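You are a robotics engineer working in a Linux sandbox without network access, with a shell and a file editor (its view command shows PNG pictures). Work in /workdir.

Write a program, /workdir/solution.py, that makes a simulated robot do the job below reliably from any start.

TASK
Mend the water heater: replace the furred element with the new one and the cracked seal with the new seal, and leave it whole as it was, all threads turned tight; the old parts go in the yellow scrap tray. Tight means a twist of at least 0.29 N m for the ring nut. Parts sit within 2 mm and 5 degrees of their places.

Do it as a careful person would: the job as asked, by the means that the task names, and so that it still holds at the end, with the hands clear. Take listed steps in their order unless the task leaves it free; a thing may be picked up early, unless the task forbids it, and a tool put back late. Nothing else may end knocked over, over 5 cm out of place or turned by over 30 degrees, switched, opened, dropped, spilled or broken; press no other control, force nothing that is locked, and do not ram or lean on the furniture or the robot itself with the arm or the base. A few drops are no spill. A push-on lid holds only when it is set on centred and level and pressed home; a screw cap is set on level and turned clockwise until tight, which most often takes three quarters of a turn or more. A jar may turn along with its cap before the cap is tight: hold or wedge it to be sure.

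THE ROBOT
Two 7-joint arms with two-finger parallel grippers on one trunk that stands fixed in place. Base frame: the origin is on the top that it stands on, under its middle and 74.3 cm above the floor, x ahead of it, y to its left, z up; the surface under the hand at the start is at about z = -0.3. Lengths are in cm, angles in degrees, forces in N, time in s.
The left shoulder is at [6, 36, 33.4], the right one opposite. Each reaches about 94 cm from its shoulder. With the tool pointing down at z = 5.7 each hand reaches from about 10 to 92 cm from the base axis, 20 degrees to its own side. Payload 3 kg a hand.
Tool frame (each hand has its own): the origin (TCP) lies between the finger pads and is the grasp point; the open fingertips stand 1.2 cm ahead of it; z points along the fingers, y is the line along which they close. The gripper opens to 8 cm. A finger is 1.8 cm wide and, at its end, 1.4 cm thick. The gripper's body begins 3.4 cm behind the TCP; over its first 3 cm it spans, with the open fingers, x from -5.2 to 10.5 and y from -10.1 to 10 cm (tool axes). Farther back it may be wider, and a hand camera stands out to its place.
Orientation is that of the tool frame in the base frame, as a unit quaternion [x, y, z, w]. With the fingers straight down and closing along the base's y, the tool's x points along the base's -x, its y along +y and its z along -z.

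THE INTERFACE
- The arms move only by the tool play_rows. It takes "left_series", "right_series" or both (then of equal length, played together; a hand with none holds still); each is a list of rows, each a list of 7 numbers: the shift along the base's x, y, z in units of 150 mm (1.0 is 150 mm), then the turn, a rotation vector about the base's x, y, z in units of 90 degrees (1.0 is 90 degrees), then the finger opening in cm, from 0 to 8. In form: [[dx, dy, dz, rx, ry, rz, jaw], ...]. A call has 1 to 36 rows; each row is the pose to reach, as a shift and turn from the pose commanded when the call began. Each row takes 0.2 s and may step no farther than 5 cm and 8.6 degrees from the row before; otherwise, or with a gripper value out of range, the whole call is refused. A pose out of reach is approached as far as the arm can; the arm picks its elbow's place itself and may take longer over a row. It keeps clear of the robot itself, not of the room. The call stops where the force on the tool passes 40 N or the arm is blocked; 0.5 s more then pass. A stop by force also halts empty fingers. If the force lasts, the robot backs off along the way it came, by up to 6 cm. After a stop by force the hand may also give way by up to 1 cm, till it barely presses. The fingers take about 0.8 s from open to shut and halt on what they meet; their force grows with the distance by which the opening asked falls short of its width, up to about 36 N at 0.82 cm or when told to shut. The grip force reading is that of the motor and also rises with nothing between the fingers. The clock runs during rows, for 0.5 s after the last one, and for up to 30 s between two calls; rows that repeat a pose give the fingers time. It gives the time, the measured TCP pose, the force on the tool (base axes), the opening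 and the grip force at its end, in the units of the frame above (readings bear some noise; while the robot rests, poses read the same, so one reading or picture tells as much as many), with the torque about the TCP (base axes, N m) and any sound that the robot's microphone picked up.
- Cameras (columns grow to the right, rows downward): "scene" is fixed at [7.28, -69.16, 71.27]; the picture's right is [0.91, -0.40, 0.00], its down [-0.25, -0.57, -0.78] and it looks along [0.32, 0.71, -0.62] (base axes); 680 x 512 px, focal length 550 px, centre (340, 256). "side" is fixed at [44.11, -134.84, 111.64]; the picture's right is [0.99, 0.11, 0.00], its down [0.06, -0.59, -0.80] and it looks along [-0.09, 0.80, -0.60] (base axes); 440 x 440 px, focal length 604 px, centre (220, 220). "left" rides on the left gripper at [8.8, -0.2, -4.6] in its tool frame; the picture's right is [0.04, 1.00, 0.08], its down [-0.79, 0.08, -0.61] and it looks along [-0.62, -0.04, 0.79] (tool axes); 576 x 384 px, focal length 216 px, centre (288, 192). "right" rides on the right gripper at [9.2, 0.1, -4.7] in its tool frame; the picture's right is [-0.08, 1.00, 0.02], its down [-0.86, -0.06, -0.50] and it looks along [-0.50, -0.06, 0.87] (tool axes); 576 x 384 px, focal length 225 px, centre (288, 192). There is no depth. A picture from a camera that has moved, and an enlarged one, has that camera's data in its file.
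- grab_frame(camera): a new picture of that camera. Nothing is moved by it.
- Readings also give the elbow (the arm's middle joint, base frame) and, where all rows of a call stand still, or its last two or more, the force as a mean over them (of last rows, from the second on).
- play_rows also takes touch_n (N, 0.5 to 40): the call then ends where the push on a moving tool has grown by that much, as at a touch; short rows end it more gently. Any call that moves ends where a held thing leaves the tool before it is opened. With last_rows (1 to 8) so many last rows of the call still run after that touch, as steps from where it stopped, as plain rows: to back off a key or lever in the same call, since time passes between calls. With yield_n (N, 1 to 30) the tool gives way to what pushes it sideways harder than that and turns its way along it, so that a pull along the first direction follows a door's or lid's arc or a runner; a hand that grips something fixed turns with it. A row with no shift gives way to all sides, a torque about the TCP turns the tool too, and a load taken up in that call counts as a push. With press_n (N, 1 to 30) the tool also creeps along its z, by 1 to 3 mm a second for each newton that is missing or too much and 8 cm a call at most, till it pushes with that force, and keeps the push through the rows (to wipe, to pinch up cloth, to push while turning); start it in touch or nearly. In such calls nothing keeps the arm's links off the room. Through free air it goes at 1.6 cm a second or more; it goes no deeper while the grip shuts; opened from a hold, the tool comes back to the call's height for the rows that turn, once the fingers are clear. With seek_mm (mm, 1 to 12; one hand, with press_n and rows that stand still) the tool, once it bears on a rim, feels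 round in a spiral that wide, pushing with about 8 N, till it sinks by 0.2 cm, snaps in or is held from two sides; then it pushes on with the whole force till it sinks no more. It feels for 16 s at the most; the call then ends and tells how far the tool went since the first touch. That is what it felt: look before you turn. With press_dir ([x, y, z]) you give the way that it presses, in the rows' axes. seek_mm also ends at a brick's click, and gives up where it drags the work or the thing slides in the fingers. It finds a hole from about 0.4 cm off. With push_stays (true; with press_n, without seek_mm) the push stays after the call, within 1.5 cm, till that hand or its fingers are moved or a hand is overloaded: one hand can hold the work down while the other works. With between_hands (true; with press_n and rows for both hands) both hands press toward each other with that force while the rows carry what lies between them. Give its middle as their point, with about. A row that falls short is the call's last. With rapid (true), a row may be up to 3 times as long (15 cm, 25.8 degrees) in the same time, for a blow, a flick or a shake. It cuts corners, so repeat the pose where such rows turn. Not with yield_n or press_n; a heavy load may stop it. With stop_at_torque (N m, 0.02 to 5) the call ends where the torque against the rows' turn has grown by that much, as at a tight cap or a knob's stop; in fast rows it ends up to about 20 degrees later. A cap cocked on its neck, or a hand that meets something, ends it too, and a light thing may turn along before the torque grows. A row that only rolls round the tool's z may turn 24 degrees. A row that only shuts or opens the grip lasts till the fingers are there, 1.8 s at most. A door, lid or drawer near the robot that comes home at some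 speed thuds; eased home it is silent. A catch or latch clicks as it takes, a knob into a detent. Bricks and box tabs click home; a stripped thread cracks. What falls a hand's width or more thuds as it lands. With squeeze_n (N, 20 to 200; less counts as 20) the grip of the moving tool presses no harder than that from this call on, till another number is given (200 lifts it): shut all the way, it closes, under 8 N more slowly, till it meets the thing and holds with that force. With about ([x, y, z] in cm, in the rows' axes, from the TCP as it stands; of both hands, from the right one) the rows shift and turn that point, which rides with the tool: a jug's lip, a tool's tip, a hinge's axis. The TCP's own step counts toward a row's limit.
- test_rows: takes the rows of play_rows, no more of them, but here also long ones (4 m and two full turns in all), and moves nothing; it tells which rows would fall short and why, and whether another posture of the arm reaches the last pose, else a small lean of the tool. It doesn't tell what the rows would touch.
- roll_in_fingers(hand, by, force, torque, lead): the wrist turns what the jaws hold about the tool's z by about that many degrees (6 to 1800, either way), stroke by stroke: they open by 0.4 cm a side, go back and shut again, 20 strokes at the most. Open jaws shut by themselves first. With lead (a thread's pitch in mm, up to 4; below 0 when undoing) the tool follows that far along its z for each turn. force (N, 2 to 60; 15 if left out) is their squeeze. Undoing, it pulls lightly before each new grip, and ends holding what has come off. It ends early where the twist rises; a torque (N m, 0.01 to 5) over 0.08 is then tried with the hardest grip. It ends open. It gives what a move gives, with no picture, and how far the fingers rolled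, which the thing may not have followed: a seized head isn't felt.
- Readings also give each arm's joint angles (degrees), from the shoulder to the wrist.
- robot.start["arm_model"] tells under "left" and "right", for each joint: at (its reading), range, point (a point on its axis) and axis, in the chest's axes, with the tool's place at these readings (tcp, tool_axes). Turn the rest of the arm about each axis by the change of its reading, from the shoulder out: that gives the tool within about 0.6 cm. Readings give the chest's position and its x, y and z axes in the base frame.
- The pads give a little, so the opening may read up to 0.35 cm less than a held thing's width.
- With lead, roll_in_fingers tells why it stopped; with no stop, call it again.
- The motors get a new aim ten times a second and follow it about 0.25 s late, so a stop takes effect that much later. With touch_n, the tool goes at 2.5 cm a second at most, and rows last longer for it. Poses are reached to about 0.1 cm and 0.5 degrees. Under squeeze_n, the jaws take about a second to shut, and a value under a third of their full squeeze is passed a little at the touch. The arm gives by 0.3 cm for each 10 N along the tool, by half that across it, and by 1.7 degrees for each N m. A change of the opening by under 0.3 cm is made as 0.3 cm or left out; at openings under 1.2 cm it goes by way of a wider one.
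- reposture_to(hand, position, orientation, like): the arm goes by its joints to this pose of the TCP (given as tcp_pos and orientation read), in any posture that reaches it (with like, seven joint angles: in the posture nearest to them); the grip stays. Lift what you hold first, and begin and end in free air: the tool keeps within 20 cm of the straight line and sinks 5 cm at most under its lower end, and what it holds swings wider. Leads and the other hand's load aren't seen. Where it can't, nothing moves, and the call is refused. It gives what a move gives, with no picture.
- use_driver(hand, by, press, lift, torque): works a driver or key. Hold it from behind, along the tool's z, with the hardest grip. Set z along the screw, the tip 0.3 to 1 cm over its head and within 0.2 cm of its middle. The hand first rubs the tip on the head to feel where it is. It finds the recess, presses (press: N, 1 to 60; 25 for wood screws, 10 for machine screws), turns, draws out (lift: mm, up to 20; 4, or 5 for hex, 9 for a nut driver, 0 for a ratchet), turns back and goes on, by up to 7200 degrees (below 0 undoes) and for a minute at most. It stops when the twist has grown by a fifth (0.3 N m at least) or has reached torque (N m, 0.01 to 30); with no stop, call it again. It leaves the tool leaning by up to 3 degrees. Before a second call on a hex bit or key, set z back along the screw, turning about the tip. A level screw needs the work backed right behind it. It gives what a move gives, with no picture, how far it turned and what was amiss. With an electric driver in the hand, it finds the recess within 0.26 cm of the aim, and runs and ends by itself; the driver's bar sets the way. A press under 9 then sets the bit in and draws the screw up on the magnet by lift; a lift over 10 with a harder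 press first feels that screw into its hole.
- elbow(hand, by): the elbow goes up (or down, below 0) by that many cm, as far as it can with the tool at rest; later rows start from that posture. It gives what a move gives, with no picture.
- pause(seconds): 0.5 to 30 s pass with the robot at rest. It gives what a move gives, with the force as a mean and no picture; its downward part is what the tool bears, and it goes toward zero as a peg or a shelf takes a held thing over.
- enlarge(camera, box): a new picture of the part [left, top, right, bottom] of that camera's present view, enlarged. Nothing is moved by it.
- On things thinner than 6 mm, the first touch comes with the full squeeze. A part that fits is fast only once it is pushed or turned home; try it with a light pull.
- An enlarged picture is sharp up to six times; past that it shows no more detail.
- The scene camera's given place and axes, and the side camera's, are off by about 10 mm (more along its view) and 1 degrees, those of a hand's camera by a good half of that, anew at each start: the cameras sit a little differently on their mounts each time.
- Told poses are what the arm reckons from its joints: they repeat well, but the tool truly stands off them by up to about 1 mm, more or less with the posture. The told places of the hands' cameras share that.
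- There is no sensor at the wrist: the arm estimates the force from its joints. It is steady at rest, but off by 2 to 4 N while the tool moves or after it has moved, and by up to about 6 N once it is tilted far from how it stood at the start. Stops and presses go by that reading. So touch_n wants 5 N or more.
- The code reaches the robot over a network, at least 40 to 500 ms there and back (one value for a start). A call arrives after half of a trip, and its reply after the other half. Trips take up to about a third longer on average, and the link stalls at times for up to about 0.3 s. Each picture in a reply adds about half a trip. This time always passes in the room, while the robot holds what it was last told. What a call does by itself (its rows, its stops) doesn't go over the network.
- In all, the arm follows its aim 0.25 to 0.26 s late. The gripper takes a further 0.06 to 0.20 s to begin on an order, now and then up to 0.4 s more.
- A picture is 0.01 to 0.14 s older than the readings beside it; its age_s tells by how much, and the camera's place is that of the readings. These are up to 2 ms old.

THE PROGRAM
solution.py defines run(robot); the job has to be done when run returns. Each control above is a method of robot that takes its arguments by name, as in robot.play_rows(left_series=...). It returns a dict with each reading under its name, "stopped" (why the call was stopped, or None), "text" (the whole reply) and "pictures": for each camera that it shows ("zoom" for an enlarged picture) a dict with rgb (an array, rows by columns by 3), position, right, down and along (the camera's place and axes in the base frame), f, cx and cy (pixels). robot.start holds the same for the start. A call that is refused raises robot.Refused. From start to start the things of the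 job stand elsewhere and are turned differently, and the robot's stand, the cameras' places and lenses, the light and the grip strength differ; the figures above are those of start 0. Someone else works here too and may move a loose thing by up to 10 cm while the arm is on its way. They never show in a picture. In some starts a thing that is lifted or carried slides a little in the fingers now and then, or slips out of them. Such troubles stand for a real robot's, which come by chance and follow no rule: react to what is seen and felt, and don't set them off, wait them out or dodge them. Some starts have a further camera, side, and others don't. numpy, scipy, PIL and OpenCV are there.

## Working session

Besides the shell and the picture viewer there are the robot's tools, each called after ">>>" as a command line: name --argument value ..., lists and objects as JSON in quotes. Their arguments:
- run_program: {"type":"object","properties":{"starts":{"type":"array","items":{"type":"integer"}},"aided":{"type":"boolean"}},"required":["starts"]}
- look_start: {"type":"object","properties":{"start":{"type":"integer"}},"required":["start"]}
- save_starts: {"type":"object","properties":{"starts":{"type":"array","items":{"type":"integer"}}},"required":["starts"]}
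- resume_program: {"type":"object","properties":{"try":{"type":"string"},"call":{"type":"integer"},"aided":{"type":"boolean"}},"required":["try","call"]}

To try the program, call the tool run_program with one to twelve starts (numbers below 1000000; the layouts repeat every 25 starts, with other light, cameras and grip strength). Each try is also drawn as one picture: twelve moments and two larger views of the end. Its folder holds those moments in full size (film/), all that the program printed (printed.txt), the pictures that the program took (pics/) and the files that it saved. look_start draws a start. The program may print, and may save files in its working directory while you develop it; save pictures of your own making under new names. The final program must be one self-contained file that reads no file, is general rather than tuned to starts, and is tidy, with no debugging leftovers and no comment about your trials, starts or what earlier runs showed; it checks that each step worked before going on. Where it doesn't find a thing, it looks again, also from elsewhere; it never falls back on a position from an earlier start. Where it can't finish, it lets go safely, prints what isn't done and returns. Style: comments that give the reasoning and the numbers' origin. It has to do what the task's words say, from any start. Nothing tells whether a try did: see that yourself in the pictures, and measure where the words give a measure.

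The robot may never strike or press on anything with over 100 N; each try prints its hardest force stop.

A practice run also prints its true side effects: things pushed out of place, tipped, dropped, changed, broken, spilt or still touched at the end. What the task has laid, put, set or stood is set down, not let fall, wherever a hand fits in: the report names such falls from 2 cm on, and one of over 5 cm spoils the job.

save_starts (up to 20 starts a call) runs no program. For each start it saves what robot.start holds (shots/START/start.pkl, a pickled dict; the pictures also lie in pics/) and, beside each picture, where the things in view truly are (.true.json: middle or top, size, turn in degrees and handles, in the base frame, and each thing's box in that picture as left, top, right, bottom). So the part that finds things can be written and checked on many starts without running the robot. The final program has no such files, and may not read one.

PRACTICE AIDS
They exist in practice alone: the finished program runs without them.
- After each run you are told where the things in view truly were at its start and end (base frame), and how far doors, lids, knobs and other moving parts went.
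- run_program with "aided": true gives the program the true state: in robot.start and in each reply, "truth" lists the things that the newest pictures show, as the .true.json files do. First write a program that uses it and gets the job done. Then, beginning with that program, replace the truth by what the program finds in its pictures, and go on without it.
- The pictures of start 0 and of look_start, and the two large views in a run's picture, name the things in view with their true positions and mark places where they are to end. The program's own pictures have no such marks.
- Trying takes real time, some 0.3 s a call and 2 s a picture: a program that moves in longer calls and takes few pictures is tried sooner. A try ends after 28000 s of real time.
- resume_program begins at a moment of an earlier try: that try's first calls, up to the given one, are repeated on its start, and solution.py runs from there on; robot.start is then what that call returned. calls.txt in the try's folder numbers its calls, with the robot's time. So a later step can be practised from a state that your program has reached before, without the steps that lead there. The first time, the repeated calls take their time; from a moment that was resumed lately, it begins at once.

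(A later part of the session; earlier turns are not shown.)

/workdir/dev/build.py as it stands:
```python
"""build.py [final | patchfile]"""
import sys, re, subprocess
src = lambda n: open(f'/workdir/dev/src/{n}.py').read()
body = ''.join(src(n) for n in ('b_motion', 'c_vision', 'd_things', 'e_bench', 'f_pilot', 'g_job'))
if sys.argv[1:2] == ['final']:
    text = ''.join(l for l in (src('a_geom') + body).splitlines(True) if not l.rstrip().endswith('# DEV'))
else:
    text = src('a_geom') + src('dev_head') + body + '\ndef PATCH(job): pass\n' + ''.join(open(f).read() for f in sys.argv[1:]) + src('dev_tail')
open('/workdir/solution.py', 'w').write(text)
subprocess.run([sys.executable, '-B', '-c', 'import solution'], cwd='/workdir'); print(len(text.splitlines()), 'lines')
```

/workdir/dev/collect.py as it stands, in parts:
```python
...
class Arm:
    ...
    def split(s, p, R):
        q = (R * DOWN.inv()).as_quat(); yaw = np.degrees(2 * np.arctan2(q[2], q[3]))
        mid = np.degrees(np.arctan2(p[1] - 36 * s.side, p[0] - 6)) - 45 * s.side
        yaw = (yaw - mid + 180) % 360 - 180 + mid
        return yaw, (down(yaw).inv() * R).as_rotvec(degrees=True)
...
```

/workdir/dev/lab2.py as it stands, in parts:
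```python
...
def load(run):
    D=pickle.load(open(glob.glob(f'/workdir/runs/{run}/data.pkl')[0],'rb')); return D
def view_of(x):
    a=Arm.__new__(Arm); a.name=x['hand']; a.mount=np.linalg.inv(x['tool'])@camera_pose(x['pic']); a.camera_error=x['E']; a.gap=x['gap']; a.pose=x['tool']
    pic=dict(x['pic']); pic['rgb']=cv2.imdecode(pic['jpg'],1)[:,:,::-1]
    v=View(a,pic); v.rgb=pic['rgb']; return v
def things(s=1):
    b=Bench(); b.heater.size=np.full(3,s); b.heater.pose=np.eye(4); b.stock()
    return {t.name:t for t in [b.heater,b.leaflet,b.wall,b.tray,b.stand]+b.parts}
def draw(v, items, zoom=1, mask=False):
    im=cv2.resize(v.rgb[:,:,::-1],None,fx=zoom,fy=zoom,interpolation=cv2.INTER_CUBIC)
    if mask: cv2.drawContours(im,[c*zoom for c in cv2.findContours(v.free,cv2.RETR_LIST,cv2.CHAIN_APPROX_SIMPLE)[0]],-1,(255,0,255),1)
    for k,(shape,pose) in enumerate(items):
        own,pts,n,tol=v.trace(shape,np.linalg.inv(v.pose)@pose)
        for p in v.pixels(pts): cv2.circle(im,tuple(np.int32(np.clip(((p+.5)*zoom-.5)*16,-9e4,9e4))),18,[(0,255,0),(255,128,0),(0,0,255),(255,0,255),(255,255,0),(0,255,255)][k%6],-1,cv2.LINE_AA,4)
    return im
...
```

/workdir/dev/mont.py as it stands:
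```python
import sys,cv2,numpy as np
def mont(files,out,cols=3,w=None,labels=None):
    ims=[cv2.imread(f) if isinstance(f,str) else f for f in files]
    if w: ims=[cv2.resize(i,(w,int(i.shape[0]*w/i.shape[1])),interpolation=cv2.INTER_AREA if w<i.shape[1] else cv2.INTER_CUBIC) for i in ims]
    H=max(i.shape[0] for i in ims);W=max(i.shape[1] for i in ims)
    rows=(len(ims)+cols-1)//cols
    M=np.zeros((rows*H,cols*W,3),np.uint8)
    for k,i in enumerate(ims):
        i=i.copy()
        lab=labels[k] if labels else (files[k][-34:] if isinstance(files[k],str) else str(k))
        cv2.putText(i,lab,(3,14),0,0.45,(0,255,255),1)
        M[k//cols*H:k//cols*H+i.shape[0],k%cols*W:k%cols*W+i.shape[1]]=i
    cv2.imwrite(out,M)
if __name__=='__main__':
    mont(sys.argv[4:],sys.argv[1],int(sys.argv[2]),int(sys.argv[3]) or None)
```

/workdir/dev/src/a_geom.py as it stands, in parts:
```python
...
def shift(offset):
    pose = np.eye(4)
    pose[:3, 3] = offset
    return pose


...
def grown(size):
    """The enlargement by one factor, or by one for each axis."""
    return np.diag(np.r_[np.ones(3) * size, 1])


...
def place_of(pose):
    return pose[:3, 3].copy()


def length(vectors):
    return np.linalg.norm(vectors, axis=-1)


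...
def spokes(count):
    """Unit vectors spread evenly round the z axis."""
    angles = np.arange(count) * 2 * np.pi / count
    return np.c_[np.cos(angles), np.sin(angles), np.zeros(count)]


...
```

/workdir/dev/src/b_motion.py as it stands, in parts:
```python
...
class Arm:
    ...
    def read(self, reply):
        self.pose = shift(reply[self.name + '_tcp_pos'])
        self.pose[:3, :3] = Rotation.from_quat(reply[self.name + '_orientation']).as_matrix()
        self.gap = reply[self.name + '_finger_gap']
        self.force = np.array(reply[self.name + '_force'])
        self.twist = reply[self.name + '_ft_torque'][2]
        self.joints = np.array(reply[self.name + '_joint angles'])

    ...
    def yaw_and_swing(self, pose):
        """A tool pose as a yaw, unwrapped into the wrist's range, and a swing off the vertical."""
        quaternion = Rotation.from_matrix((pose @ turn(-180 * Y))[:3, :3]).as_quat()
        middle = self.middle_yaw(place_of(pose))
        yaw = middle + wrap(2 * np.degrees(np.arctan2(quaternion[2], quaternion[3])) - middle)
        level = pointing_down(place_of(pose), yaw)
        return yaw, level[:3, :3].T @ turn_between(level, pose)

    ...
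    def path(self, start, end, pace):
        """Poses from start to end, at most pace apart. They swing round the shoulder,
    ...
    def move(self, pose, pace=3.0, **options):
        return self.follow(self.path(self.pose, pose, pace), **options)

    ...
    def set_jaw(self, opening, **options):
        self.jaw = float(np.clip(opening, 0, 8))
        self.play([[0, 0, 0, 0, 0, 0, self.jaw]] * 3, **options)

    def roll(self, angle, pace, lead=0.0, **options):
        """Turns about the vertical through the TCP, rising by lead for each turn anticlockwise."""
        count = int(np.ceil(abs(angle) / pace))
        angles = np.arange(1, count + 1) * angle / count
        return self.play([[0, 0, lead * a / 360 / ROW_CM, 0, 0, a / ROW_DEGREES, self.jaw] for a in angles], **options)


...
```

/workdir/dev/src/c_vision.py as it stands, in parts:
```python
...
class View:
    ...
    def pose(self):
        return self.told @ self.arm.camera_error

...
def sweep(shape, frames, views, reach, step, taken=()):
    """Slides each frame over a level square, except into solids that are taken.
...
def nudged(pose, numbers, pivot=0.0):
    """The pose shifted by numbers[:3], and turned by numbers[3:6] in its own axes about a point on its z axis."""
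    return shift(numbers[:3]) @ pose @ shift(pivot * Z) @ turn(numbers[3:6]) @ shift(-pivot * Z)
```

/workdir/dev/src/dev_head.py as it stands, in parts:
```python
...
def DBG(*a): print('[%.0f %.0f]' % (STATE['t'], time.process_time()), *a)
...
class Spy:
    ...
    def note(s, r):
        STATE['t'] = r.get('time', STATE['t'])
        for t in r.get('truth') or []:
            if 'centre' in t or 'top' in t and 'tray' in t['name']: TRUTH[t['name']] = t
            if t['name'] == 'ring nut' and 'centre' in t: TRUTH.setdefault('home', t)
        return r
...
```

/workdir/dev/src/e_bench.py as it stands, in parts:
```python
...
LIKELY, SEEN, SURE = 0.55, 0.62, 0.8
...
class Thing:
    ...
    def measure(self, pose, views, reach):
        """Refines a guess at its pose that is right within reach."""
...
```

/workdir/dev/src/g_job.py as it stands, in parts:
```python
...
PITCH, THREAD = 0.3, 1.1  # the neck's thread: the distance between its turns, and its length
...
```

View /tmp/m.png

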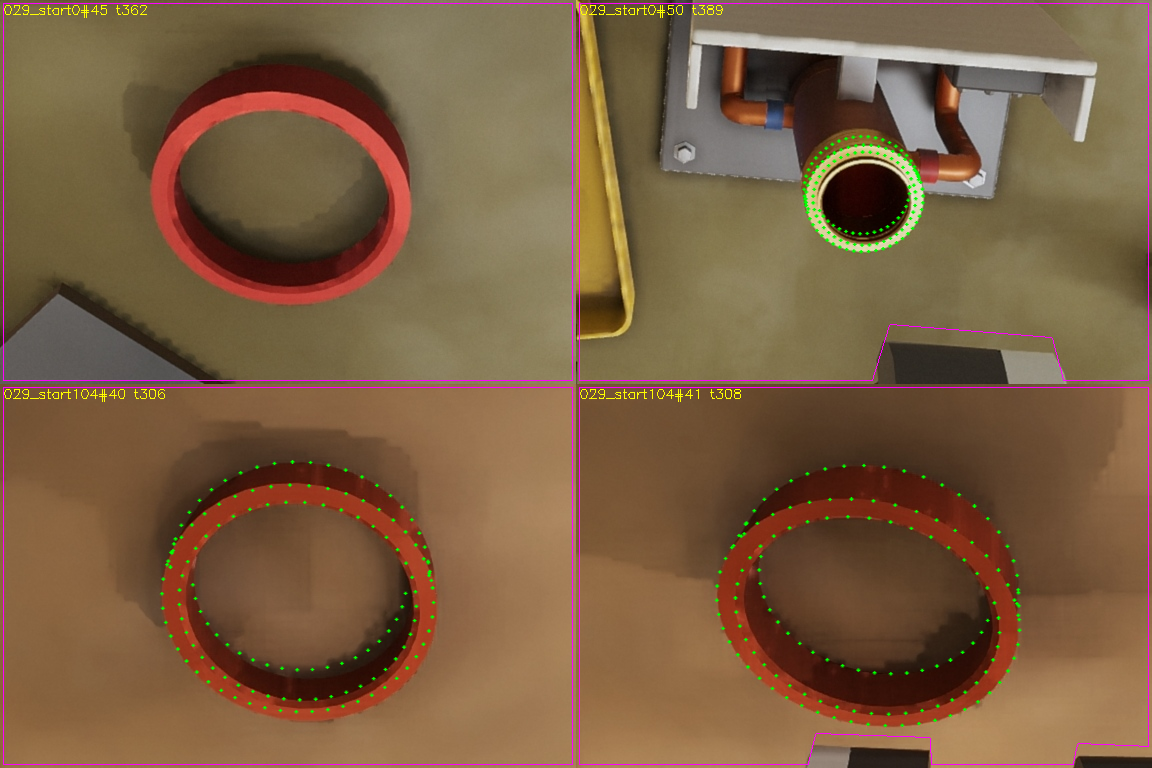

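```bash
cd /workdir && cat > /tmp/t1.py <<'E'
exec(open('/workdir/dev/lab2.py').read().split("if __name__")[0])
rng=np.random.default_rng(0)
cases=[]
for run in ('029_start0','029_start104'):
    D=load(run)
    for i,x in enumerate(D):
        for n,f in x['fits'][:1]:
            if n in ('new seal','cracked seal','ring nut','new element','furred element') and x['tool'][2,3]<30: cases.append((run,i,x,n,f))
D=load('029_start0'); cases.append(('0',45,D[45],'new seal',shift((21.3,-27.7,-.33))@grown(1.008)))
def variant(part,views,v):
    s=[part.measure(part.pose,views,0.6 if v<3 else .3)]
    if s[0].shares[-1]<SURE or v==4:
        if v==0:
            frames=[shift(h*Z)@part.frame for h in (-1,-.5,0,.5)]
            s+=[part.measure(f@grown(1/part.size),views,.8) for f in sweep(part.shape,frames,views[-1:],1.5,.2)[:3]]
        elif v in(1,3,4):
            frames=[shift(h*Z)@part.frame for h in (-1,-.5,0,.5)]
            s+=[part.measure(f@grown(1/part.size),views,.25) for f in sweep(part.shape,frames,views[-1:],1.5,.15)[:3]]
        elif v==2:
            frames=[shift(h*Z)@part.frame for h in (-1,-.5,0,.5)]
            s+=[part.measure(f@grown(1/part.size),views,r) for f in sweep(part.shape,frames,views[-1:],1.5,.15)[:3] for r in (.2,.6)]
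    return max(s,key=lambda q:q.shares[-1])
for v in range(5):
    res={}; t=time.time(); rng=np.random.default_rng(0)
    for run,i,x,n,f in cases:
        s=length(f[:3,0]); part=things(s)[n]; view=view_of(x); true=f@grown(1/s)
        for k in range(6):
            part.pose=nudged(true,rng.normal(size=6)*(.25,.25,.25,2,2,0),part.middle)
            b=variant(part,[view],v); res.setdefault(n,[]).append(b.shares[-1])
    print(v,'%.0fs'%(time.time()-t),{n:np.percentile(r,[0,5,25,50]).round(2).tolist() for n,r in res.items()})
E
python3 /tmp/t1.py
```

```text
0 18s {'ring nut': [0.66, 0.7, 0.8, 0.91], 'furred element': [0.64, 0.76, 0.86, 0.89], 'cracked seal': [0.52, 0.6, 0.82, 0.87], 'new seal': [0.46, 0.51, 0.7, 0.93], 'new element': [0.64, 0.8, 0.9, 0.96]}
1 15s {'ring nut': [0.66, 0.7, 0.8, 0.91], 'furred element': [0.62, 0.7, 0.85, 0.89], 'cracked seal': [0.59, 0.61, 0.82, 0.87], 'new seal': [0.64, 0.67, 0.85, 0.93], 'new element': [0.64, 0.8, 0.9, 0.96]}
2 23s {'ring nut': [0.66, 0.7, 0.8, 0.91], 'furred element': [0.65, 0.81, 0.86, 0.89], 'cracked seal': [0.58, 0.63, 0.82, 0.88], 'new seal': [0.64, 0.66, 0.87, 0.93], 'new element': [0.64, 0.8, 0.9, 0.96]}
3 17s {'ring nut': [0.66, 0.7, 0.8, 0.91], 'furred element': [0.62, 0.7, 0.85, 0.89], 'cracked seal': [0.56, 0.6, 0.81, 0.88], 'new seal': [0.66, 0.67, 0.85, 0.92], 'new element': [0.63, 0.8, 0.84, 0.96]}
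4 40s {'ring nut': [0.66, 0.7, 0.8, 0.91], 'furred element': [0.62, 0.7, 0.86, 0.89], 'cracked seal': [0.56, 0.6, 0.81, 0.88], 'new seal': [0.66, 0.67, 0.85, 0.93], 'new element': [0.63, 0.8, 0.89, 0.96]}
```

```bash
cd /workdir && cat > /tmp/t2.py <<'E'
exec(open('/tmp/t1.py').read().split("def variant")[0])
ims=[];labs=[]
for run,i,x,n,f in cases:
    if 'seal' not in n: continue
    s=length(f[:3,0]); part=things(s)[n]; view=view_of(x); true=f@grown(1/s); out=[]
    for k in range(6):
        part.pose=nudged(true,rng.normal(size=6)*(.25,.25,.25,2,2,0),part.middle)
        frames=[shift(h*Z)@part.frame for h in (-1,-.5,0,.5)]
        g=sweep(part.shape,frames,[view],1.5,.15)[0]
        b=part.measure(g@grown(1/part.size),[view],.25); out.append(round(b.shares[-1],2))
        if b.shares[-1]<.7 and len(ims)<6 and f'{run}#{i}' not in labs: ims.append(draw(view,[(part.shape,b.pose@grown(s)),(part.shape,g)])); labs.append(f'{run}#{i}')
    print(run,i,n,part.measure(true,[view],.1).shares,out)
mont(ims,'/tmp/m.png',2,None,labs)
E
rm -f /tmp/m.png; python3 /tmp/t2.py
```

```text
029_start0 30 cracked seal [0.82] [0.83, 0.58, 0.61, 0.62, 0.6, 0.58]
029_start0 31 cracked seal [0.92] [0.92, 0.92, 0.92, 0.92, 0.91, 0.71]
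029_start0 32 cracked seal [0.91] [0.89, 0.9, 0.94, 0.9, 0.88, 0.9]
029_start0 34 cracked seal [0.88] [0.88, 0.86, 0.9, 0.86, 0.86, 0.88]
029_start0 35 cracked seal [0.83] [0.83, 0.84, 0.64, 0.49, 0.84, 0.82]
029_start0 36 cracked seal [0.95] [0.94, 0.95, 0.94, 0.94, 0.95, 0.95]
029_start104 31 cracked seal [0.81] [0.64, 0.64, 0.59, 0.68, 0.59, 0.71]
029_start104 32 cracked seal [0.88] [0.88, 0.89, 0.89, 0.66, 0.89, 0.9]
029_start104 33 cracked seal [0.89] [0.86, 0.89, 0.57, 0.89, 0.88, 0.89]
029_start104 35 cracked seal [0.85] [0.85, 0.83, 0.82, 0.83, 0.79, 0.79]
029_start104 36 cracked seal [0.81] [0.8, 0.84, 0.8, 0.82, 0.81, 0.8]
029_start104 37 cracked seal [0.94] [0.94, 0.94, 0.93, 0.94, 0.94, 0.94]
029_start104 40 new seal [0.64] [0.64, 0.93, 0.64, 0.65, 0.64, 0.65]
029_start104 41 new seal [0.93] [0.93, 0.66, 0.69, 0.69, 0.67, 0.7]
029_start104 42 new seal [0.9] [0.86, 0.85, 0.89, 0.85, 0.9, 0.93]
029_start104 43 new seal [0.95] [0.96, 0.96, 0.95, 0.96, 0.96, 0.63]
029_start104 44 new seal [0.97] [0.96, 0.96, 0.97, 0.94, 0.96, 0.97]
029_start104 45 new seal [0.87] [0.74, 0.86, 0.71, 0.86, 0.73, 0.7]
0 45 new seal [0.94] [0.93, 0.71, 0.65, 0.72, 0.67, 0.93]
```

View /tmp/m.png

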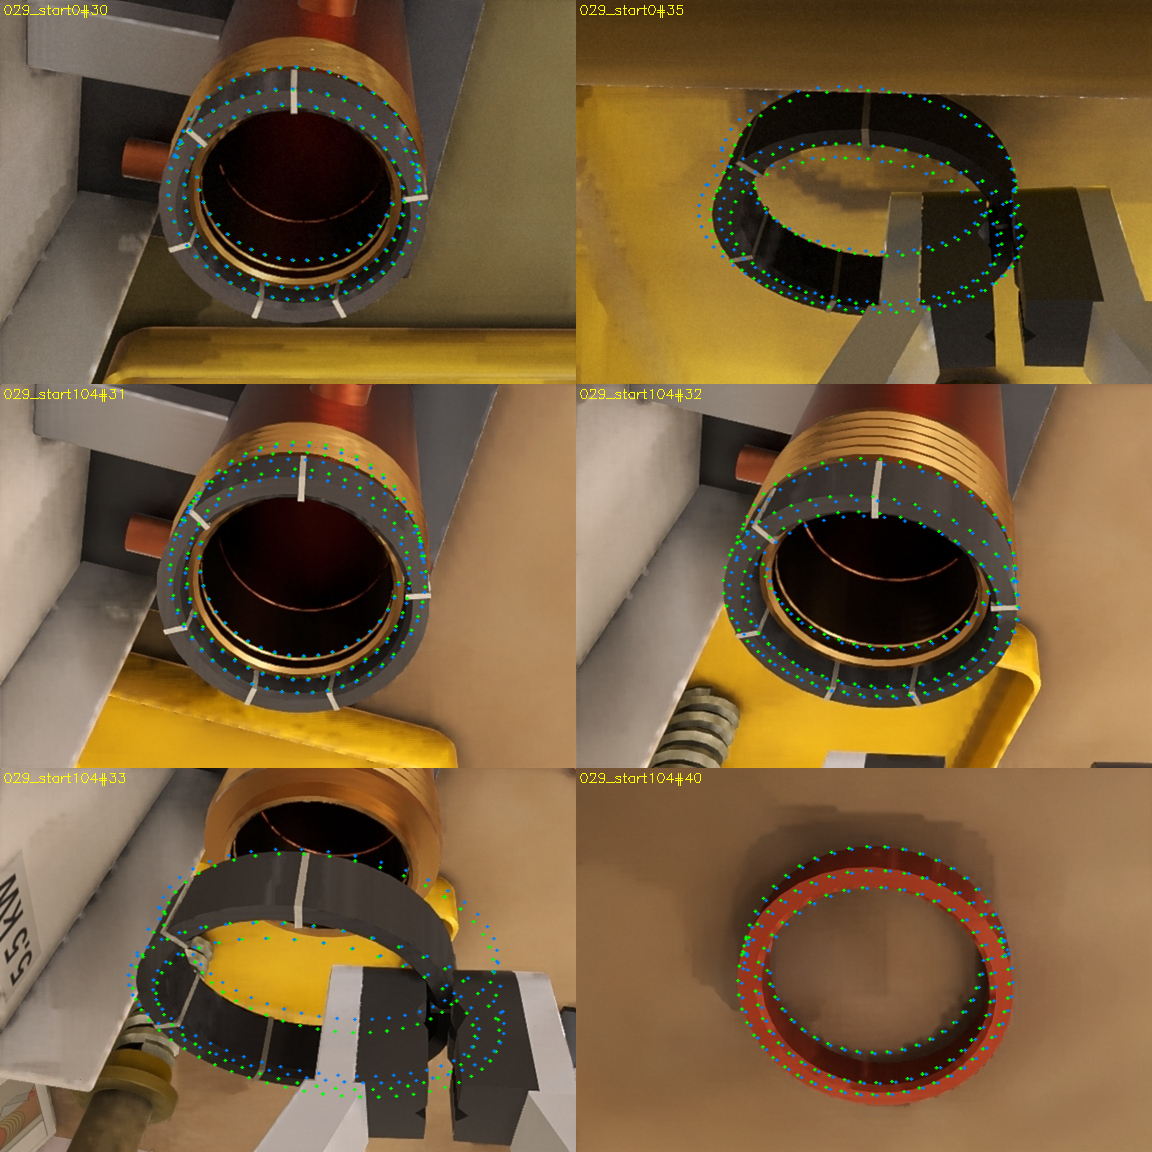

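```bash
cd /workdir && cat > /tmp/t3.py <<'E'
exec(open('/tmp/t1.py').read().split("def variant")[0])
sc=lambda q:q.shares[-1]
def variant(part,views,v):
    s=[part.measure(part.pose,views,r) for r in ((.6,) if v==0 else (.25,.6))]
    if max(map(sc,s))<SURE:
        frames=[shift(h*Z)@part.frame for h in (-1,-.5,0,.5)]
        s+=[part.measure(f@grown(1/part.size),views,.4) for f in sweep(part.shape,frames,views[-1:],1.5,.2)[:3]]
    best=max(s,key=sc)
    for _ in range(1 if v<2 else 2):
        if sc(best)>.9: break
        ring=spokes(6)@(views[-1].pose[:3,:3].T if v!=3 else np.eye(3))
        b=max([part.measure(shift(.3*o)@best.pose,views,.3) for o in ring],key=sc)
        if sc(b)<sc(best)+.03: break
        best=b
    return best
for v in range(4):
    res={}; t=time.time(); rng=np.random.default_rng(0)
    for run,i,x,n,f in cases:
        s=length(f[:3,0]); part=things(s)[n]; view=view_of(x); true=f@grown(1/s)
        for k in range(6):
            part.pose=nudged(true,rng.normal(size=6)*(.25,.25,.25,2,2,0),part.middle)
            b=variant(part,[view],v); res.setdefault(n,[]).append(b.shares[-1])
    print(v,'%.0fs'%(time.time()-t),{n:np.percentile(r,[0,5,25,50]).round(2).tolist() for n,r in res.items()})
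E
python3 /tmp/t3.py; rm -f /tmp/m.png; python3 dev/lab2.py 2 0 029_start104:67,70,74,60
```

```text
0 51s {'ring nut': [0.66, 0.7, 0.8, 0.91], 'furred element': [0.71, 0.81, 0.87, 0.89], 'cracked seal': [0.63, 0.73, 0.83, 0.88], 'new seal': [0.55, 0.64, 0.91, 0.93], 'new element': [0.64, 0.8, 0.95, 0.96]}
1 64s {'ring nut': [0.68, 0.7, 0.8, 0.91], 'furred element': [0.71, 0.81, 0.87, 0.9], 'cracked seal': [0.63, 0.73, 0.83, 0.88], 'new seal': [0.55, 0.64, 0.92, 0.93], 'new element': [0.64, 0.8, 0.95, 0.96]}
2 70s {'ring nut': [0.68, 0.7, 0.8, 0.91], 'furred element': [0.71, 0.81, 0.87, 0.9], 'cracked seal': [0.63, 0.75, 0.83, 0.88], 'new seal': [0.55, 0.64, 0.92, 0.93], 'new element': [0.64, 0.8, 0.95, 0.96]}
3 73s {'ring nut': [0.68, 0.71, 0.8, 0.91], 'furred element': [0.8, 0.82, 0.87, 0.9], 'cracked seal': [0.63, 0.74, 0.83, 0.88], 'new seal': [0.55, 0.87, 0.93, 0.94], 'new element': [0.64, 0.8, 0.95, 0.96]}
```

View /tmp/m.png

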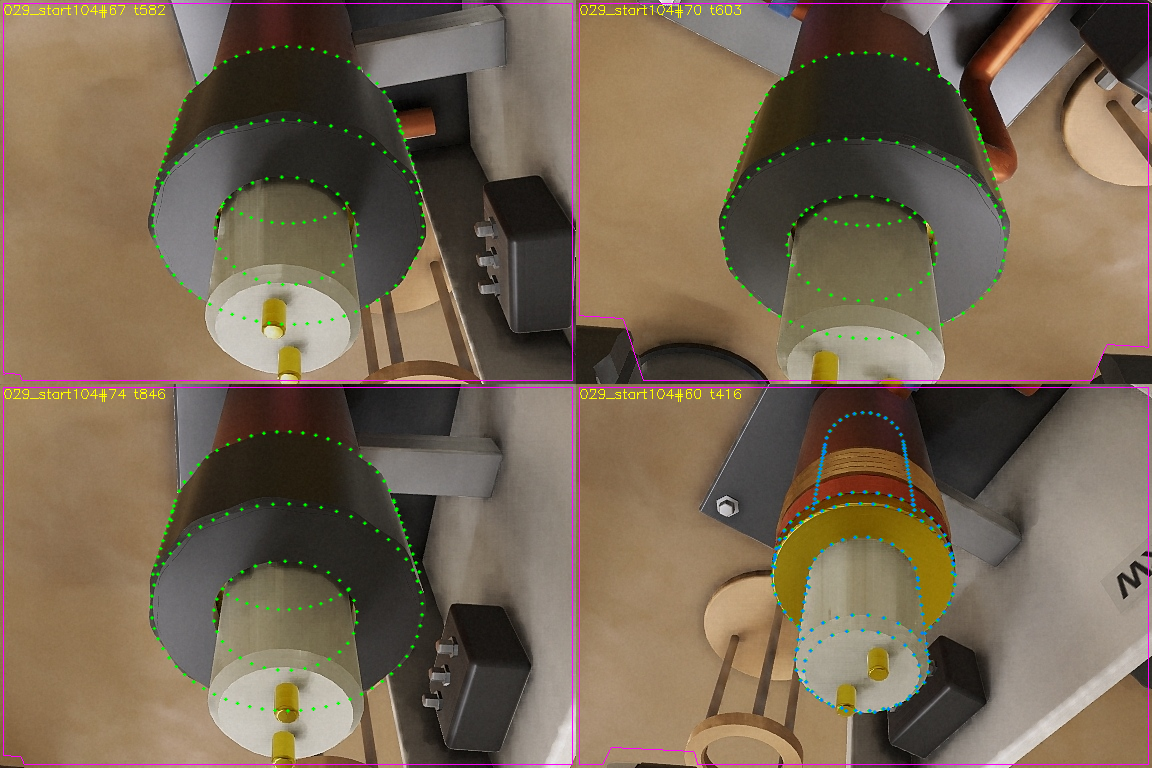

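```bash
cd /workdir && cut -c1-190 runs/029_start104/log.txt | awk '/^\[32[0-9] /' ; echo; cut -c1-190 runs/029_start104/log.txt | awk '/^\[(40[2-9]|41[0-6]) /' | grep -v saw; echo;  cut -c1-190 runs/029_start104/log.txt | awk '/^\[(44[4-9]|4[5-9][0-9]|5[0-7][0-9]|58[0-2]) /' | grep -E "\[0\.[34]5\]|\[6.0\]"; cat runs/029_start104/printed.txt
```

```text
[320 39]       r [31.09, 1.97, 14.44] F [2.3, 1.5, 1.6] T 0.24 gap 0.45 24.1 [ 22   5  33 146  -6  30 -49] []   [-0.   -0.05 -2.33]
[320 40]   saw#44 new seal  [33.24  2.77 12.66] lean 0.4 yaw -24.9 s 1.067 [0.96] ERR [ 0.04 -0.02 -0.06] tilt 0 dyaw 77.1
[320 40]    in hand [-0.02 -0.02 -0.02] [ 0.   0.1 -0. ]
[321 40]       r [31.1, 1.99, 14.45] F [2.2, 0.7, 2.3] T 0.26 gap 0.45 24.3 [ 22   5  34 146  -6  30 -49] []   [-0.01  0.05 -0.04]
[323 40]       r [31.16, 2.05, 13.82] F [-0.5, 1.9, 3.1] T 0.25 gap 0.45 24.3 [ 22   6  33 146  -6  28 -49] [6.0] the force on the tool   [-0.02  0.03 -1.77]
[323 40]    lower True 0.34
[324 40]       r [31.04, 2.06, 14.33] F [0.3, 2.3, 0.1] T 0.09 gap 0.45 23.7 [ 22   5  34 146  -6  30 -49] []   [-0.08 -0.03  0.5 ]
[326 40]       r [31.11, 1.98, 13.53] F [-0.6, 2.4, 3.8] T 0.31 gap 0.45 24.4 [ 23   6  33 146  -8  29 -48] [6.0] the force on the tool   [ 0.04 -0.04 -1.65]
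[326 40]    lower True 0.05
[328 40]       r [31.11, 1.98, 13.52] F [-0.6, 2.9, 3.8] T 0.32 gap 1.75 0.0 [ 23   6  33 146  -8  29 -48] []   [0 0 0]

[402 44]       l [33.24, 2.87, 24.48] F [-1.0, 1.1, -2.2] T 0.01 gap 2.9 24.5 [ 33 -14  18 147   6  46 -17] []   [ 0.01  0.06 -2.24]
[402 44]    in hand [0.01 0.04 0.01] [-0.1  0.2  0. ]
[403 44]       l [33.24, 2.88, 24.44] F [-2.0, 0.3, -1.3] T -0.01 gap 2.9 24.0 [ 33 -14  18 148   6  46 -18] []   [-0.02 -0.01 -0.09]
[408 44]       l [33.24, 2.87, 18.29] F [-1.4, 2.6, -0.9] T -0.09 gap 2.9 24.2 [ 32  -6  19 150   3  35 -16] [6.0]   [-0.02 -0.02 -6.14]
[410 44]       l [33.23, 2.86, 15.91] F [-1.9, 2.3, -2.0] T 0.01 gap 2.9 23.9 [ 32  -2  19 151   1  31 -14] [6.0]   [-0.01 -0.01 -2.34]
[410 44]    lower False -0.05
[413 44]       l [33.21, 2.83, 15.31] F [-0.5, 3.3, -2.2] T -0.03 gap 2.9 24.2 [ 31  -1  19 151   0  30 -13] [6.0] the force on the tool   [-0.01 -0.   -1.35]
[413 44]    lower True -0.05
[414 44]       l [33.21, 2.83, 15.3] F [-1.2, 3.2, -0.2] T 0.02 gap 5.5 0.1 [ 31  -1  19 151   0  30 -13] []   [0 0 0]
[416 44]       l [33.18, 2.85, 20.29] F [-2.4, -0.2, -1.7] T -0.1 gap 5.5 0.1 [ 32  -9  19 149   4  39 -16] []   [ 0. -0.  5.]
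[416 45]   seat new element [-0.05  0.04 -0.06] lean 0.5 twist 0.8
[416 45] == screw the ring nut on tight

[450 47]       l [33.24, 2.88, 15.95] F [-2.1, 1.8, -2.0] T -0.05 gap 6.2 24.3 [ 30  -2  21 150   2  32 -55] [6.0]   [ 0.05  0.01 -6.12]
[451 47]       l [33.27, 2.89, 15.76] F [-1.6, 1.8, -1.9] T 0.03 gap 6.2 23.8 [ 30  -2  21 150   1  32 -55] [6.0]   [ 0.    0.   -0.29]
[454 47]       l [33.21, 2.87, 14.8] F [-1.1, 1.0, -1.0] T -0.12 gap 6.2 23.7 [ 30   0  21 151   0  30 -54] [6.0] the force on the tool   [-0.04 -0.04 -1.47]
[472 47]       l [33.13, 2.9, 15.06] F [-6.7, 0.9, -0.5] T -0.03 gap 6.17 23.9 [  31   -1   20  151    0   30 -155] [0.35]   [ 0.    0.   -0.18]
[492 47]       l [33.16, 2.9, 14.88] F [-7.2, 4.3, 1.7] T -0.05 gap 6.12 24.0 [  29    0   22  151    0   30 -155] [0.35]   [ 0.    0.   -0.18]
[510 47]       l [33.18, 2.89, 14.71] F [-3.3, 1.6, 0.7] T -0.04 gap 6.08 23.8 [  28    0   23  151    0   29 -155] [0.35]   [ 0.    0.   -0.18]
[531 47]       l [33.15, 2.87, 14.46] F [-4.7, 5.5, 0.9] T 0.0 gap 6.17 24.1 [  26    0   25  151   -1   29 -154] [0.35]   [ 0.    0.   -0.18]
[550 47]       l [33.2, 2.86, 14.34] F [-4.2, 1.4, -2.3] T -0.01 gap 6.1 23.8 [  25    1   25  151    0   28 -155] [0.35]   [ 0.    0.   -0.18]
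[566 47]       l [33.2, 2.75, 14.27] F [-2.9, 2.5, 2.2] T -0.64 gap 6.0 21.9 [ 26   1  25 151  -1  28 -55] [0.35] the torque grew by the  [ 0.    0.   -0.18]
[572 47]       l [33.22, 2.88, 14.21] F [0.4, 2.2, 0.9] T -0.4 gap 6.0 24.2 [ 25   1  25 151  -1  28 -56] [0.45] the torque grew by the  [ 0.    0.   -0.01]
[578 47]       l [33.2, 2.84, 14.27] F [-2.4, 1.4, -1.8] T -0.05 gap 6.0 24.1 [ 25   1  25 151   0  28 -57] [0.45] the torque grew by the  [ 0.    0.   -0.01]
Trying again to screw the ring nut on tight: the ring nut does not sit right.
The heater is mended, and the old parts are in the tray.
[848 49] end
```

```bash
cd /workdir && head -3 runs/029_start104/calls.txt | cut -c1-200; awk '$0 ~ / 5(4[89]|5[0-9]|6[0-9])\.[0-9]/' runs/029_start104/calls.txt | cut -c1-120 | head -20
cat > /tmp/p1.py <<'E'
def PATCH(job):
    def go():
        arm=job.pilot.arms[1]; R=job.robot; arm.jaw=0
        def T(n=3):
            out=[]
            for _ in range(n): arm.read(R.pause(seconds=1)); out.append(arm.twist)
            return out
        yaw=lambda: round(arm.yaw_and_swing(arm.pose)[0],1)
        home=arm.pose.copy()
        def regrip(back=0):
            arm.set_jaw(7.2)
            if back: arm.roll(back,12)
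            arm.move(shift(place_of(home-arm.pose))@arm.pose); arm.set_jaw(0)
        for k in range(3):
            regrip(60); a=T(); y=yaw(); arm.roll(-6,1.5); DBG('loose',a,T(),yaw()-y)
        regrip(30); s=arm.roll(-200,7,PITCH,stop_at_torque=.35); DBG('fast',s,arm.twist,T(),yaw()); home=arm.pose.copy()
        for k in range(4):
            regrip(10); a=T(); y=yaw(); arm.roll(-6,1.5); DBG('seated',a,T(),yaw()-y)
        for k in range(2):
            regrip(10); a=T(); y=yaw(); arm.roll(-10,1.5); DBG('seated10',a,T(),yaw()-y)
        regrip(); DBG(T(),yaw())
        for k in range(8): arm.roll(2,2); DBG('undo',T(2),yaw())
    job.run=go
E
python3 dev/build.py /tmp/p1.py
```

```text
1 1.0 s play_rows
2 4.0 s play_rows
3 5.5 s play_rows
278 549.6 s play_rows
279 551.0 s play_rows
280 556.0 s play_rows
281 558.1 s play_rows
282 559.1 s play_rows
283 560.6 s play_rows
284 566.2 s play_rows
285 567.5 s play_rows
286 568.5 s play_rows
287 569.5 s play_rows
1530 lines
```

>>> resume_program --try "029_start104" --call 278 --aided true

```text
start 104: the program ran to its end; ended at 550 s after 0 calls; force stops 0; side effects: wj ht nut is still touched; picture: runs/030_start104/film.png
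truly, at the start (base frame, cm): new seal middle [20.8, 4.9, 0.2], turned -166.0 degrees; new element middle [32.0, -28.8, 6.0], turned -151.0 degrees; ring nut middle [33.2, 2.8, 12.2], turned -95.0 degrees; furred element middle [33.2, 2.8, 10.6], turned -95.0 degrees; yellow scrap tray top [35.7, 22.7, 0.1], turned -96.0 degrees; leaflet middle [63.7, 34.0, 14.1], turned -95.0 degrees; yellow scrap tray middle [35.7, 22.7, 1.2], turned -96.0 degrees
truly, at the end (base frame, cm): new seal middle [33.2, 2.8, 12.3], turned 168.0 degrees; new element middle [33.2, 2.8, 10.6], turned -94.0 degrees; ring nut middle [33.2, 2.8, 12.3], turned 26.0 degrees; furred element middle [41.0, 24.2, 6.4], turned -96.0 degrees; cracked seal middle [31.5, 23.1, 0.6], turned -36.0 degrees; yellow scrap tray top [35.7, 22.7, 0.1], turned -96.0 degrees; element stand middle [34.6, -12.2, 4.4], turned -111.0 degrees; yellow scrap tray middle [35.7, 22.7, 1.2], turned -96.0 degrees; leaflet middle [63.7, 34.0, 14.1], turned -95.0 degrees
CRASH .py", line 1526, in run
    try: job = Job(Spy(robot)); PATCH(job); job.run()
               ~~~^^^^^^^^^^^^
  File "solution.py", line 1186, in __init__
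    self.pilot = Pilot(robot, self.bench)
                 ~~~~~^^^^^^^^^^^^^^^^^^^
  File "solution.py", line 935, in __init__
    self.arms = [Arm(robot, 'right'), Arm(robot, 'left')]
                 ~~~^^^^^^^^^^^^^^^^
  File "solution.py", line 192, in __init__
    self.mount = np.linalg.inv(self.pose) @ camera_pose(start['pictures'][name])
                                                        ~~~~~~~~~~~~~~~~~^^^^^^
KeyError: 'right'

[550 1] end
```

```bash
cd /workdir && cat $(ls -d runs/* | tail -1)/log.txt | cut -c1-200
```

```text
CRASH Traceback (most recent call last):
  File "solution.py", line 1526, in run
    try: job = Job(Spy(robot)); PATCH(job); job.run()
               ~~~^^^^^^^^^^^^
  File "solution.py", line 1186, in __init__
    self.pilot = Pilot(robot, self.bench)
                 ~~~~~^^^^^^^^^^^^^^^^^^^
  File "solution.py", line 935, in __init__
    self.arms = [Arm(robot, 'right'), Arm(robot, 'left')]
                 ~~~^^^^^^^^^^^^^^^^
  File "solution.py", line 192, in __init__
    self.mount = np.linalg.inv(self.pose) @ camera_pose(start['pictures'][name])
                                                        ~~~~~~~~~~~~~~~~~^^^^^^
KeyError: 'right'

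[550 1] end
```

```bash
cd /workdir && cut -d' ' -f4 runs/029_start104/calls.txt | sort | uniq -c; python3 - <<'E'
import sys; sys.path.insert(0,'dev'); from ed import sub
sub('dev_head','''        s.robot, s.start, s.Refused = robot, robot.start, robot.Refused; s.note(robot.start)
''','''        s.robot, s.start, s.Refused = robot, robot.start, robot.Refused; s.note(robot.start)
        if not all(n in s.start.get('pictures', {}) for n in ('left', 'right')):
            s.start = dict(s.start); s.start['pictures'] = {n: robot.grab_frame(camera=n)['pictures'][n] for n in ('left', 'right')}
''')
E
python3 dev/build.py /tmp/p1.py
```

```text
     58 enlarge
     17 grab_frame
      1 pause
    322 play_rows
     14 test_rows
1532 lines
```

>>> resume_program --try "029_start104" --call 278 --aided true

```text
start 104: the program ran to its end; ended at 746 s after 139 calls; force stops 0; side effects: wj ht nut is still touched; picture: runs/031_start104/film.png
truly, at the start (base frame, cm): new seal middle [20.8, 4.9, 0.2], turned -166.0 degrees; new element middle [32.0, -28.8, 6.0], turned -151.0 degrees; ring nut middle [33.2, 2.8, 12.2], turned -95.0 degrees; furred element middle [33.2, 2.8, 10.6], turned -95.0 degrees; yellow scrap tray top [35.7, 22.7, 0.1], turned -96.0 degrees; leaflet middle [63.7, 34.0, 14.1], turned -95.0 degrees; yellow scrap tray middle [35.7, 22.7, 1.2], turned -96.0 degrees
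truly, at the end (base frame, cm): new element middle [33.2, 2.8, 10.6], turned -94.0 degrees; ring nut middle [33.2, 2.8, 12.2], turned -90.0 degrees; furred element middle [41.0, 24.2, 6.4], turned -96.0 degrees; cracked seal middle [31.5, 23.1, 0.6], turned -36.0 degrees; yellow scrap tray top [35.7, 22.7, 0.1], turned -96.0 degrees; element stand middle [34.6, -12.2, 4.4], turned -111.0 degrees; yellow scrap tray middle [35.7, 22.7, 1.2], turned -96.0 degrees; leaflet middle [63.7, 34.0, 14.1], turned -95.0 degrees
[746 1] end
```

```bash
cd /workdir && cat $(ls -d runs/* | tail -1)/log.txt | cut -c1-200
```

```text
[566 0] loose [0.01, -0.07, 0.01] [-0.03, -0.01, -0.01] -5.900000000000006
[582 1] loose [-0.07, -0.14, -0.05] [-0.13, -0.07, -0.05] -5.8999999999999915
[599 1] loose [0.04, 0.02, 0.04] [-0.01, -0.01, 0.0] -6.100000000000001
[608 1]       l [33.21, 2.87, 14.22] F [-0.1, 0.5, -1.1] T -0.12 gap 6.1 23.4 [ 26   1  25 151  -1  28 -59] [0.35] the torque grew by the  
[613 1] fast True -0.12 [0.12, 0.14, 0.22] -109.6
[629 1] seated [-0.19, -0.03, -0.02] [-0.12, -0.01, -0.01] -5.299999999999997
[644 1] seated [-0.08, -0.09, -0.32] [-0.13, -0.21, -0.21] -6.299999999999997
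[659 1] seated [-0.32, -0.35, -0.23] [0.0, -0.12, -0.35] -6.0
[674 1] seated [0.15, 0.05, 0.04] [0.23, -0.22, -0.09] -6.200000000000003
[690 1] seated10 [0.28, 0.28, 0.15] [0.11, 0.0, -0.01] -10.099999999999994
[706 1] seated10 [0.41, 0.26, 0.3] [0.23, 0.16, 0.13] -10.299999999999997
[715 1] [0.13, 0.02, 0.01] -94.0
[719 1] undo [0.02, 0.11] -92.1
[723 1] undo [-0.25, 0.22] -90.0
[727 1] undo [0.08, 0.0] -87.9
[731 1] undo [-0.32, -0.2] -85.5
[734 1] undo [-0.23, -0.14] -83.9
[738 1] undo [0.12, 0.1] -81.7
[742 1] undo [-0.03, 0.15] -79.4
[746 1] undo [0.19, 0.27] -77.7
[746 1] end
```

```bash
cd /workdir && cat > /tmp/p1.py <<'E'
def PATCH(job):
    def go():
        arm=job.pilot.arms[1]; R=job.robot; arm.jaw=0
        global LOG
        LOG=lambda *a: None
        def T(n=4):
            out=[]
            for _ in range(n): arm.read(R.pause(seconds=.5)); out.append(arm.twist)
            return out
        yaw=lambda: round(arm.yaw_and_swing(arm.pose)[0],1)
        N=lambda: (TRUTH['ring nut']['yaw'], TRUTH['ring nut']['foot_top_z'][0], TRUTH['new element']['yaw'])
        home=arm.pose.copy()
        def regrip(back=0):
            arm.set_jaw(7.2)
            if back: arm.roll(back,12)
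            arm.move(shift(place_of(home-arm.pose))@arm.pose); arm.set_jaw(0)
        regrip(200); print(TRUTH['ring nut']); arm.roll(-100,7,PITCH); DBG(yaw(),N())
        for k in range(16): arm.roll(-2,2); DBG('in',yaw(),N(),arm.twist,T(),arm.gap)
        home=arm.pose.copy()
        for q in (.3,.45,.45,.6,.6,.8,.8,1,1):
            regrip(30); y=yaw(); s=arm.roll(-30,1.5,stop_at_torque=q); DBG('stop',q,s,round(yaw()-y,1),N(),arm.twist,T(),arm.gap)
            if yaw()>-20: regrip(-120)
        for q in (.3,.3,.45,.6,.8):
            regrip(); y=yaw(); s=arm.roll(10,1,stop_at_torque=q); DBG('undo',q,s,round(yaw()-y,1),N(),arm.twist,T(),arm.gap)
    job.run=go
E
python3 dev/build.py /tmp/p1.py
```

```text
1534 lines
```

>>> resume_program --try "029_start104" --call 278 --aided true

```text
start 104: the program ran to its end; ended at 798 s after 212 calls; force stops 0; side effects: wj ht nut is still touched; picture: runs/032_start104/film.png
truly, at the start (base frame, cm): new seal middle [20.8, 4.9, 0.2], turned -166.0 degrees; new element middle [32.0, -28.8, 6.0], turned -151.0 degrees; ring nut middle [33.2, 2.8, 12.2], turned -95.0 degrees; furred element middle [33.2, 2.8, 10.6], turned -95.0 degrees; yellow scrap tray top [35.7, 22.7, 0.1], turned -96.0 degrees; leaflet middle [63.7, 34.0, 14.1], turned -95.0 degrees; yellow scrap tray middle [35.7, 22.7, 1.2], turned -96.0 degrees
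truly, at the end (base frame, cm): new element middle [33.2, 2.8, 10.6], turned -96.0 degrees; ring nut middle [33.2, 2.8, 12.2], turned -94.0 degrees; furred element middle [41.0, 24.2, 6.4], turned -96.0 degrees; cracked seal middle [31.5, 23.1, 0.6], turned -36.0 degrees; yellow scrap tray top [35.7, 22.7, 0.1], turned -96.0 degrees; element stand middle [34.6, -12.2, 4.4], turned -111.0 degrees; yellow scrap tray middle [35.7, 22.7, 1.2], turned -96.0 degrees; leaflet middle [63.7, 34.0, 14.1], turned -95.0 degrees
[798 1] end
```

```bash
cd /workdir && cat $(ls -d runs/* | tail -1)/log.txt | cut -c1-400
```

```text
{'name': 'ring nut', 'centre': [33.2, 2.8, 12.3], 'size': [6.3, 6.3, 3.3], 'yaw': 26.0, 'tilt': 0, 'foot_top_z': [10.6, 13.9]}
[561 0] -105.3 (-74.0, 10.5, -94.0)
[566 0] in -107.1 (-76.0, 10.5, -94.0) -0.12 [-0.14, -0.08, -0.13, -0.12] 6.17
[571 0] in -109.5 (-78.0, 10.5, -94.0) -0.14 [-0.07, -0.16, -0.06, -0.09] 6.17
[576 0] in -111.3 (-80.0, 10.5, -94.0) -0.03 [-0.03, 0.0, -0.01, -0.01] 6.17
[581 0] in -113.4 (-82.0, 10.5, -94.0) -0.05 [0.0, -0.03, 0.05, 0.03] 6.17
[586 0] in -115.2 (-84.0, 10.5, -94.0) -0.11 [-0.14, -0.1, -0.08, -0.08] 6.17
[591 0] in -117.5 (-86.0, 10.5, -94.0) -0.02 [-0.06, -0.05, -0.06, -0.03] 6.17
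[596 0] in -119.1 (-88.0, 10.5, -94.0) 0.14 [0.17, -0.06, 0.04, 0.18] 6.2
[602 0] in -120.8 (-89.0, 10.5, -94.0) 0.4 [0.22, 0.05, 0.21, 0.07] 6.17
[607 0] in -122.5 (-90.0, 10.5, -94.0) 0.59 [0.43, 0.14, 0.26, 0.14] 6.17
[612 0] in -124.5 (-90.0, 10.5, -95.0) 0.5 [0.33, 0.22, 0.14, 0.16] 6.17
[617 0] in -126.5 (-91.0, 10.5, -95.0) 0.44 [0.31, 0.06, 0.17, 0.03] 6.15
[622 0] in -128.8 (-91.0, 10.5, -95.0) 0.4 [0.3, 0.03, 0.07, -0.03] 6.12
[627 0] in -130.6 (-91.0, 10.5, -95.0) 0.36 [0.07, 0.11, -0.05, -0.05] 6.1
[632 0] in -132.9 (-91.0, 10.5, -95.0) 0.13 [-0.12, -0.06, -0.23, -0.2] 6.05
[637 0] in -135.0 (-91.0, 10.5, -95.0) 0.04 [-0.11, 0.01, -0.19, -0.2] 6.03
[642 1] in -135.8 (-91.0, 10.5, -95.0) 0.48 [0.38, 0.26, 0.19, 0.13] 6.0
[652 1] stop 0.3 True -0.1 (-92.0, 10.5, -95.0) -0.24 [0.07, -0.22, 0.12, -0.02] 6.0
[663 1] stop 0.45 True -0.5 (-92.0, 10.5, -96.0) 0.01 [-0.09, 0.06, -0.1, 0.04] 6.03
[673 1] stop 0.45 True -0.6 (-92.0, 10.5, -96.0) 0.11 [-0.28, 0.15, -0.27, 0.22] 6.03
[684 1] stop 0.6 True -0.5 (-92.0, 10.5, -96.0) -0.12 [0.25, -0.31, 0.02, -0.02] 6.03
[700 1] stop 0.6 True -0.7 (-93.0, 10.5, -96.0) 0.02 [-0.28, 0.11, -0.03, 0.04] 6.0
[711 1] stop 0.8 True -1.3 (-93.0, 10.5, -96.0) -0.03 [0.05, -0.12, -0.01, 0.1] 6.0
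[721 1] stop 0.8 True -0.7 (-93.0, 10.5, -96.0) 0.24 [-0.28, 0.33, -0.16, 0.16] 6.03
[736 1] stop 1 False -29.9 (-94.0, 10.5, -96.0) 0.11 [0.11, -0.43, 0.03, 0.17] 6.03
[751 1] stop 1 False -29.6 (-95.0, 10.5, -97.0) 0.18 [-0.21, -0.28, 0.03, -0.34] 6.0
[760 1] undo 0.3 True 0.0 (-95.0, 10.5, -97.0) 0.1 [-0.44, -0.08, -0.29, -0.48] 6.03
[770 1] undo 0.3 True 0.4 (-94.0, 10.5, -97.0) -0.32 [0.19, -0.22, -0.06, -0.14] 6.03
[779 1] undo 0.45 True 0.2 (-94.0, 10.5, -96.0) 0.03 [-0.01, 0.08, -0.17, 0.05] 6.03
[788 1] undo 0.6 True 0.4 (-94.0, 10.5, -96.0) 0.11 [0.29, -0.17, 0.04, 0.15] 6.03
[798 1] undo 0.8 True 0.5 (-94.0, 10.5, -96.0) 0.23 [0.16, -0.33, 0.04, 0.17] 6.03
[798 1] end
```

```bash
cd /workdir && cut -c1-170 runs/029_start104/log.txt | sed -n '/take the ring nut off/,/put the furred/p' | sed -n 8,26p; awk '$2>80 && $2<100' runs/029_start104/calls.txt | tr '\n' ';'
```

```text
[81 23]       r [33.22, 2.85, 23.0] F [1.5, 1.3, 1.8] T 0.15 gap 8.0 0.1 [ 38  -4  17 140   2  44 -92] []   [-0.01 -0.01 -0.03]
[81 23]   saw#15 ring nut  [33.19  2.86 10.49] lean 1.4 yaw -4.9 s 1.067 [0.77] ERR [ 0.    0.03 -0.04] tilt 0 dyaw 0.1
[83 23]       r [33.25, 2.8, 17.42] F [0.2, 2.0, 3.5] T 0.25 gap 8.0 0.1 [ 38   2  17 142   0  35 -91] []   [-0.   -0.06 -5.56]
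[83 23]   saw#16 ring nut  [33.17  2.88 10.45] lean 1.4 yaw -4.9 s 1.067 [0.74 0.69] ERR [-0.01  0.04 -0.08] tilt 0 dyaw 0.1
[84 23]       r [33.24, 2.8, 17.42] F [0.0, 1.9, 3.6] T 0.25 gap 7.2 0.0 [ 38   2  17 142   0  35 -91] []   [0 0 0]
[89 23]       r [33.19, 2.81, 17.39] F [1.6, 3.3, 2.1] T 0.03 gap 7.2 0.2 [ 41   3  14 142  -1  36  66] []   [-0.02  0.04  0.  ]
[91 23]       r [33.24, 2.84, 13.93] F [0.9, 1.8, 2.9] T 0.19 gap 7.2 0.1 [ 41   8  14 142  -3  30  67] []   [ 0.03  0.03 -3.49]
[92 23]       r [33.21, 2.83, 13.92] F [-0.3, 1.6, 2.7] T 0.12 gap 6.17 23.8 [ 41   8  14 142  -4  30  68] []   [0 0 0]
[96 23]       r [33.14, 2.84, 14.14] F [-2.8, 2.6, 3.6] T 0.0 gap 6.17 23.9 [  17    9   37  142  -10   31 -148] []   [0.   0.   0.18]
[98 23]       r [33.14, 2.84, 14.14] F [-0.3, 2.8, 2.1] T 0.1 gap 6.17 23.4 [  17    9   37  142  -10   31 -148] [8] the force on the tool   [0.  0.  0.8]
[99 23]       r [33.25, 2.82, 14.12] F [1.0, 1.9, 2.3] T 0.02 gap 7.28 0.0 [  17    9   37  142  -10   31 -148] []   [0 0 0]
[104 23]       r [33.21, 2.82, 14.13] F [0.8, 2.1, 1.6] T 0.11 gap 7.28 0.1 [ 33   7  21 143  -5  30  14] []   [-0.02  0.01 -0.  ]
[106 23]       r [33.2, 2.82, 14.09] F [0.4, 3.6, 1.9] T 0.19 gap 7.28 0.1 [ 38   7  16 143  -4  30  68] []   [-0.01  0.    0.  ]
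[108 23]       r [33.21, 2.82, 14.09] F [1.3, 4.4, 2.0] T 0.16 gap 7.28 0.2 [ 38   7  16 143  -4  30  68] []   [ 0.02  0.02 -0.  ]
[110 23]       r [33.21, 2.83, 14.07] F [0.3, 2.4, 1.8] T 0.19 gap 6.0 24.5 [ 38   7  16 142  -4  31  67] []   [0 0 0]
[114 23]       r [33.14, 2.8, 14.28] F [-1.5, 1.5, 2.1] T 0.15 gap 6.0 24.2 [  16    9   38  143  -11   31 -147] []   [0.   0.   0.18]
[115 23]       r [33.14, 2.8, 14.28] F [1.4, 1.6, 1.6] T 0.22 gap 6.0 23.7 [  16    9   38  143  -11   31 -148] [8] the force on the tool   [-0.  -0.   0.8]
[117 23]       r [33.23, 2.92, 14.17] F [1.0, 3.8, 2.0] T 0.18 gap 7.2 0.0 [  16    9   38  142  -11   31 -147] []   [0 0 0]
[122 23]       r [33.21, 2.79, 14.16] F [1.7, 3.9, 1.9] T 0.26 gap 7.2 0.0 [ 33   8  22 143  -6  31  14] []   [-0.01 -0.06  0.  ]
37 80.1 s play_rows;38 81.0 s play_rows;39 81.1 s enlarge;40 82.6 s play_rows;41 82.7 s enlarge;42 84.3 s play_rows;43 89.1 s play_rows;44 90.6 s play_rows;45 92.0 s play_rows;46 96.5 s play_rows;47 98.0 s play_rows;48 99.4 s play_rows;
```

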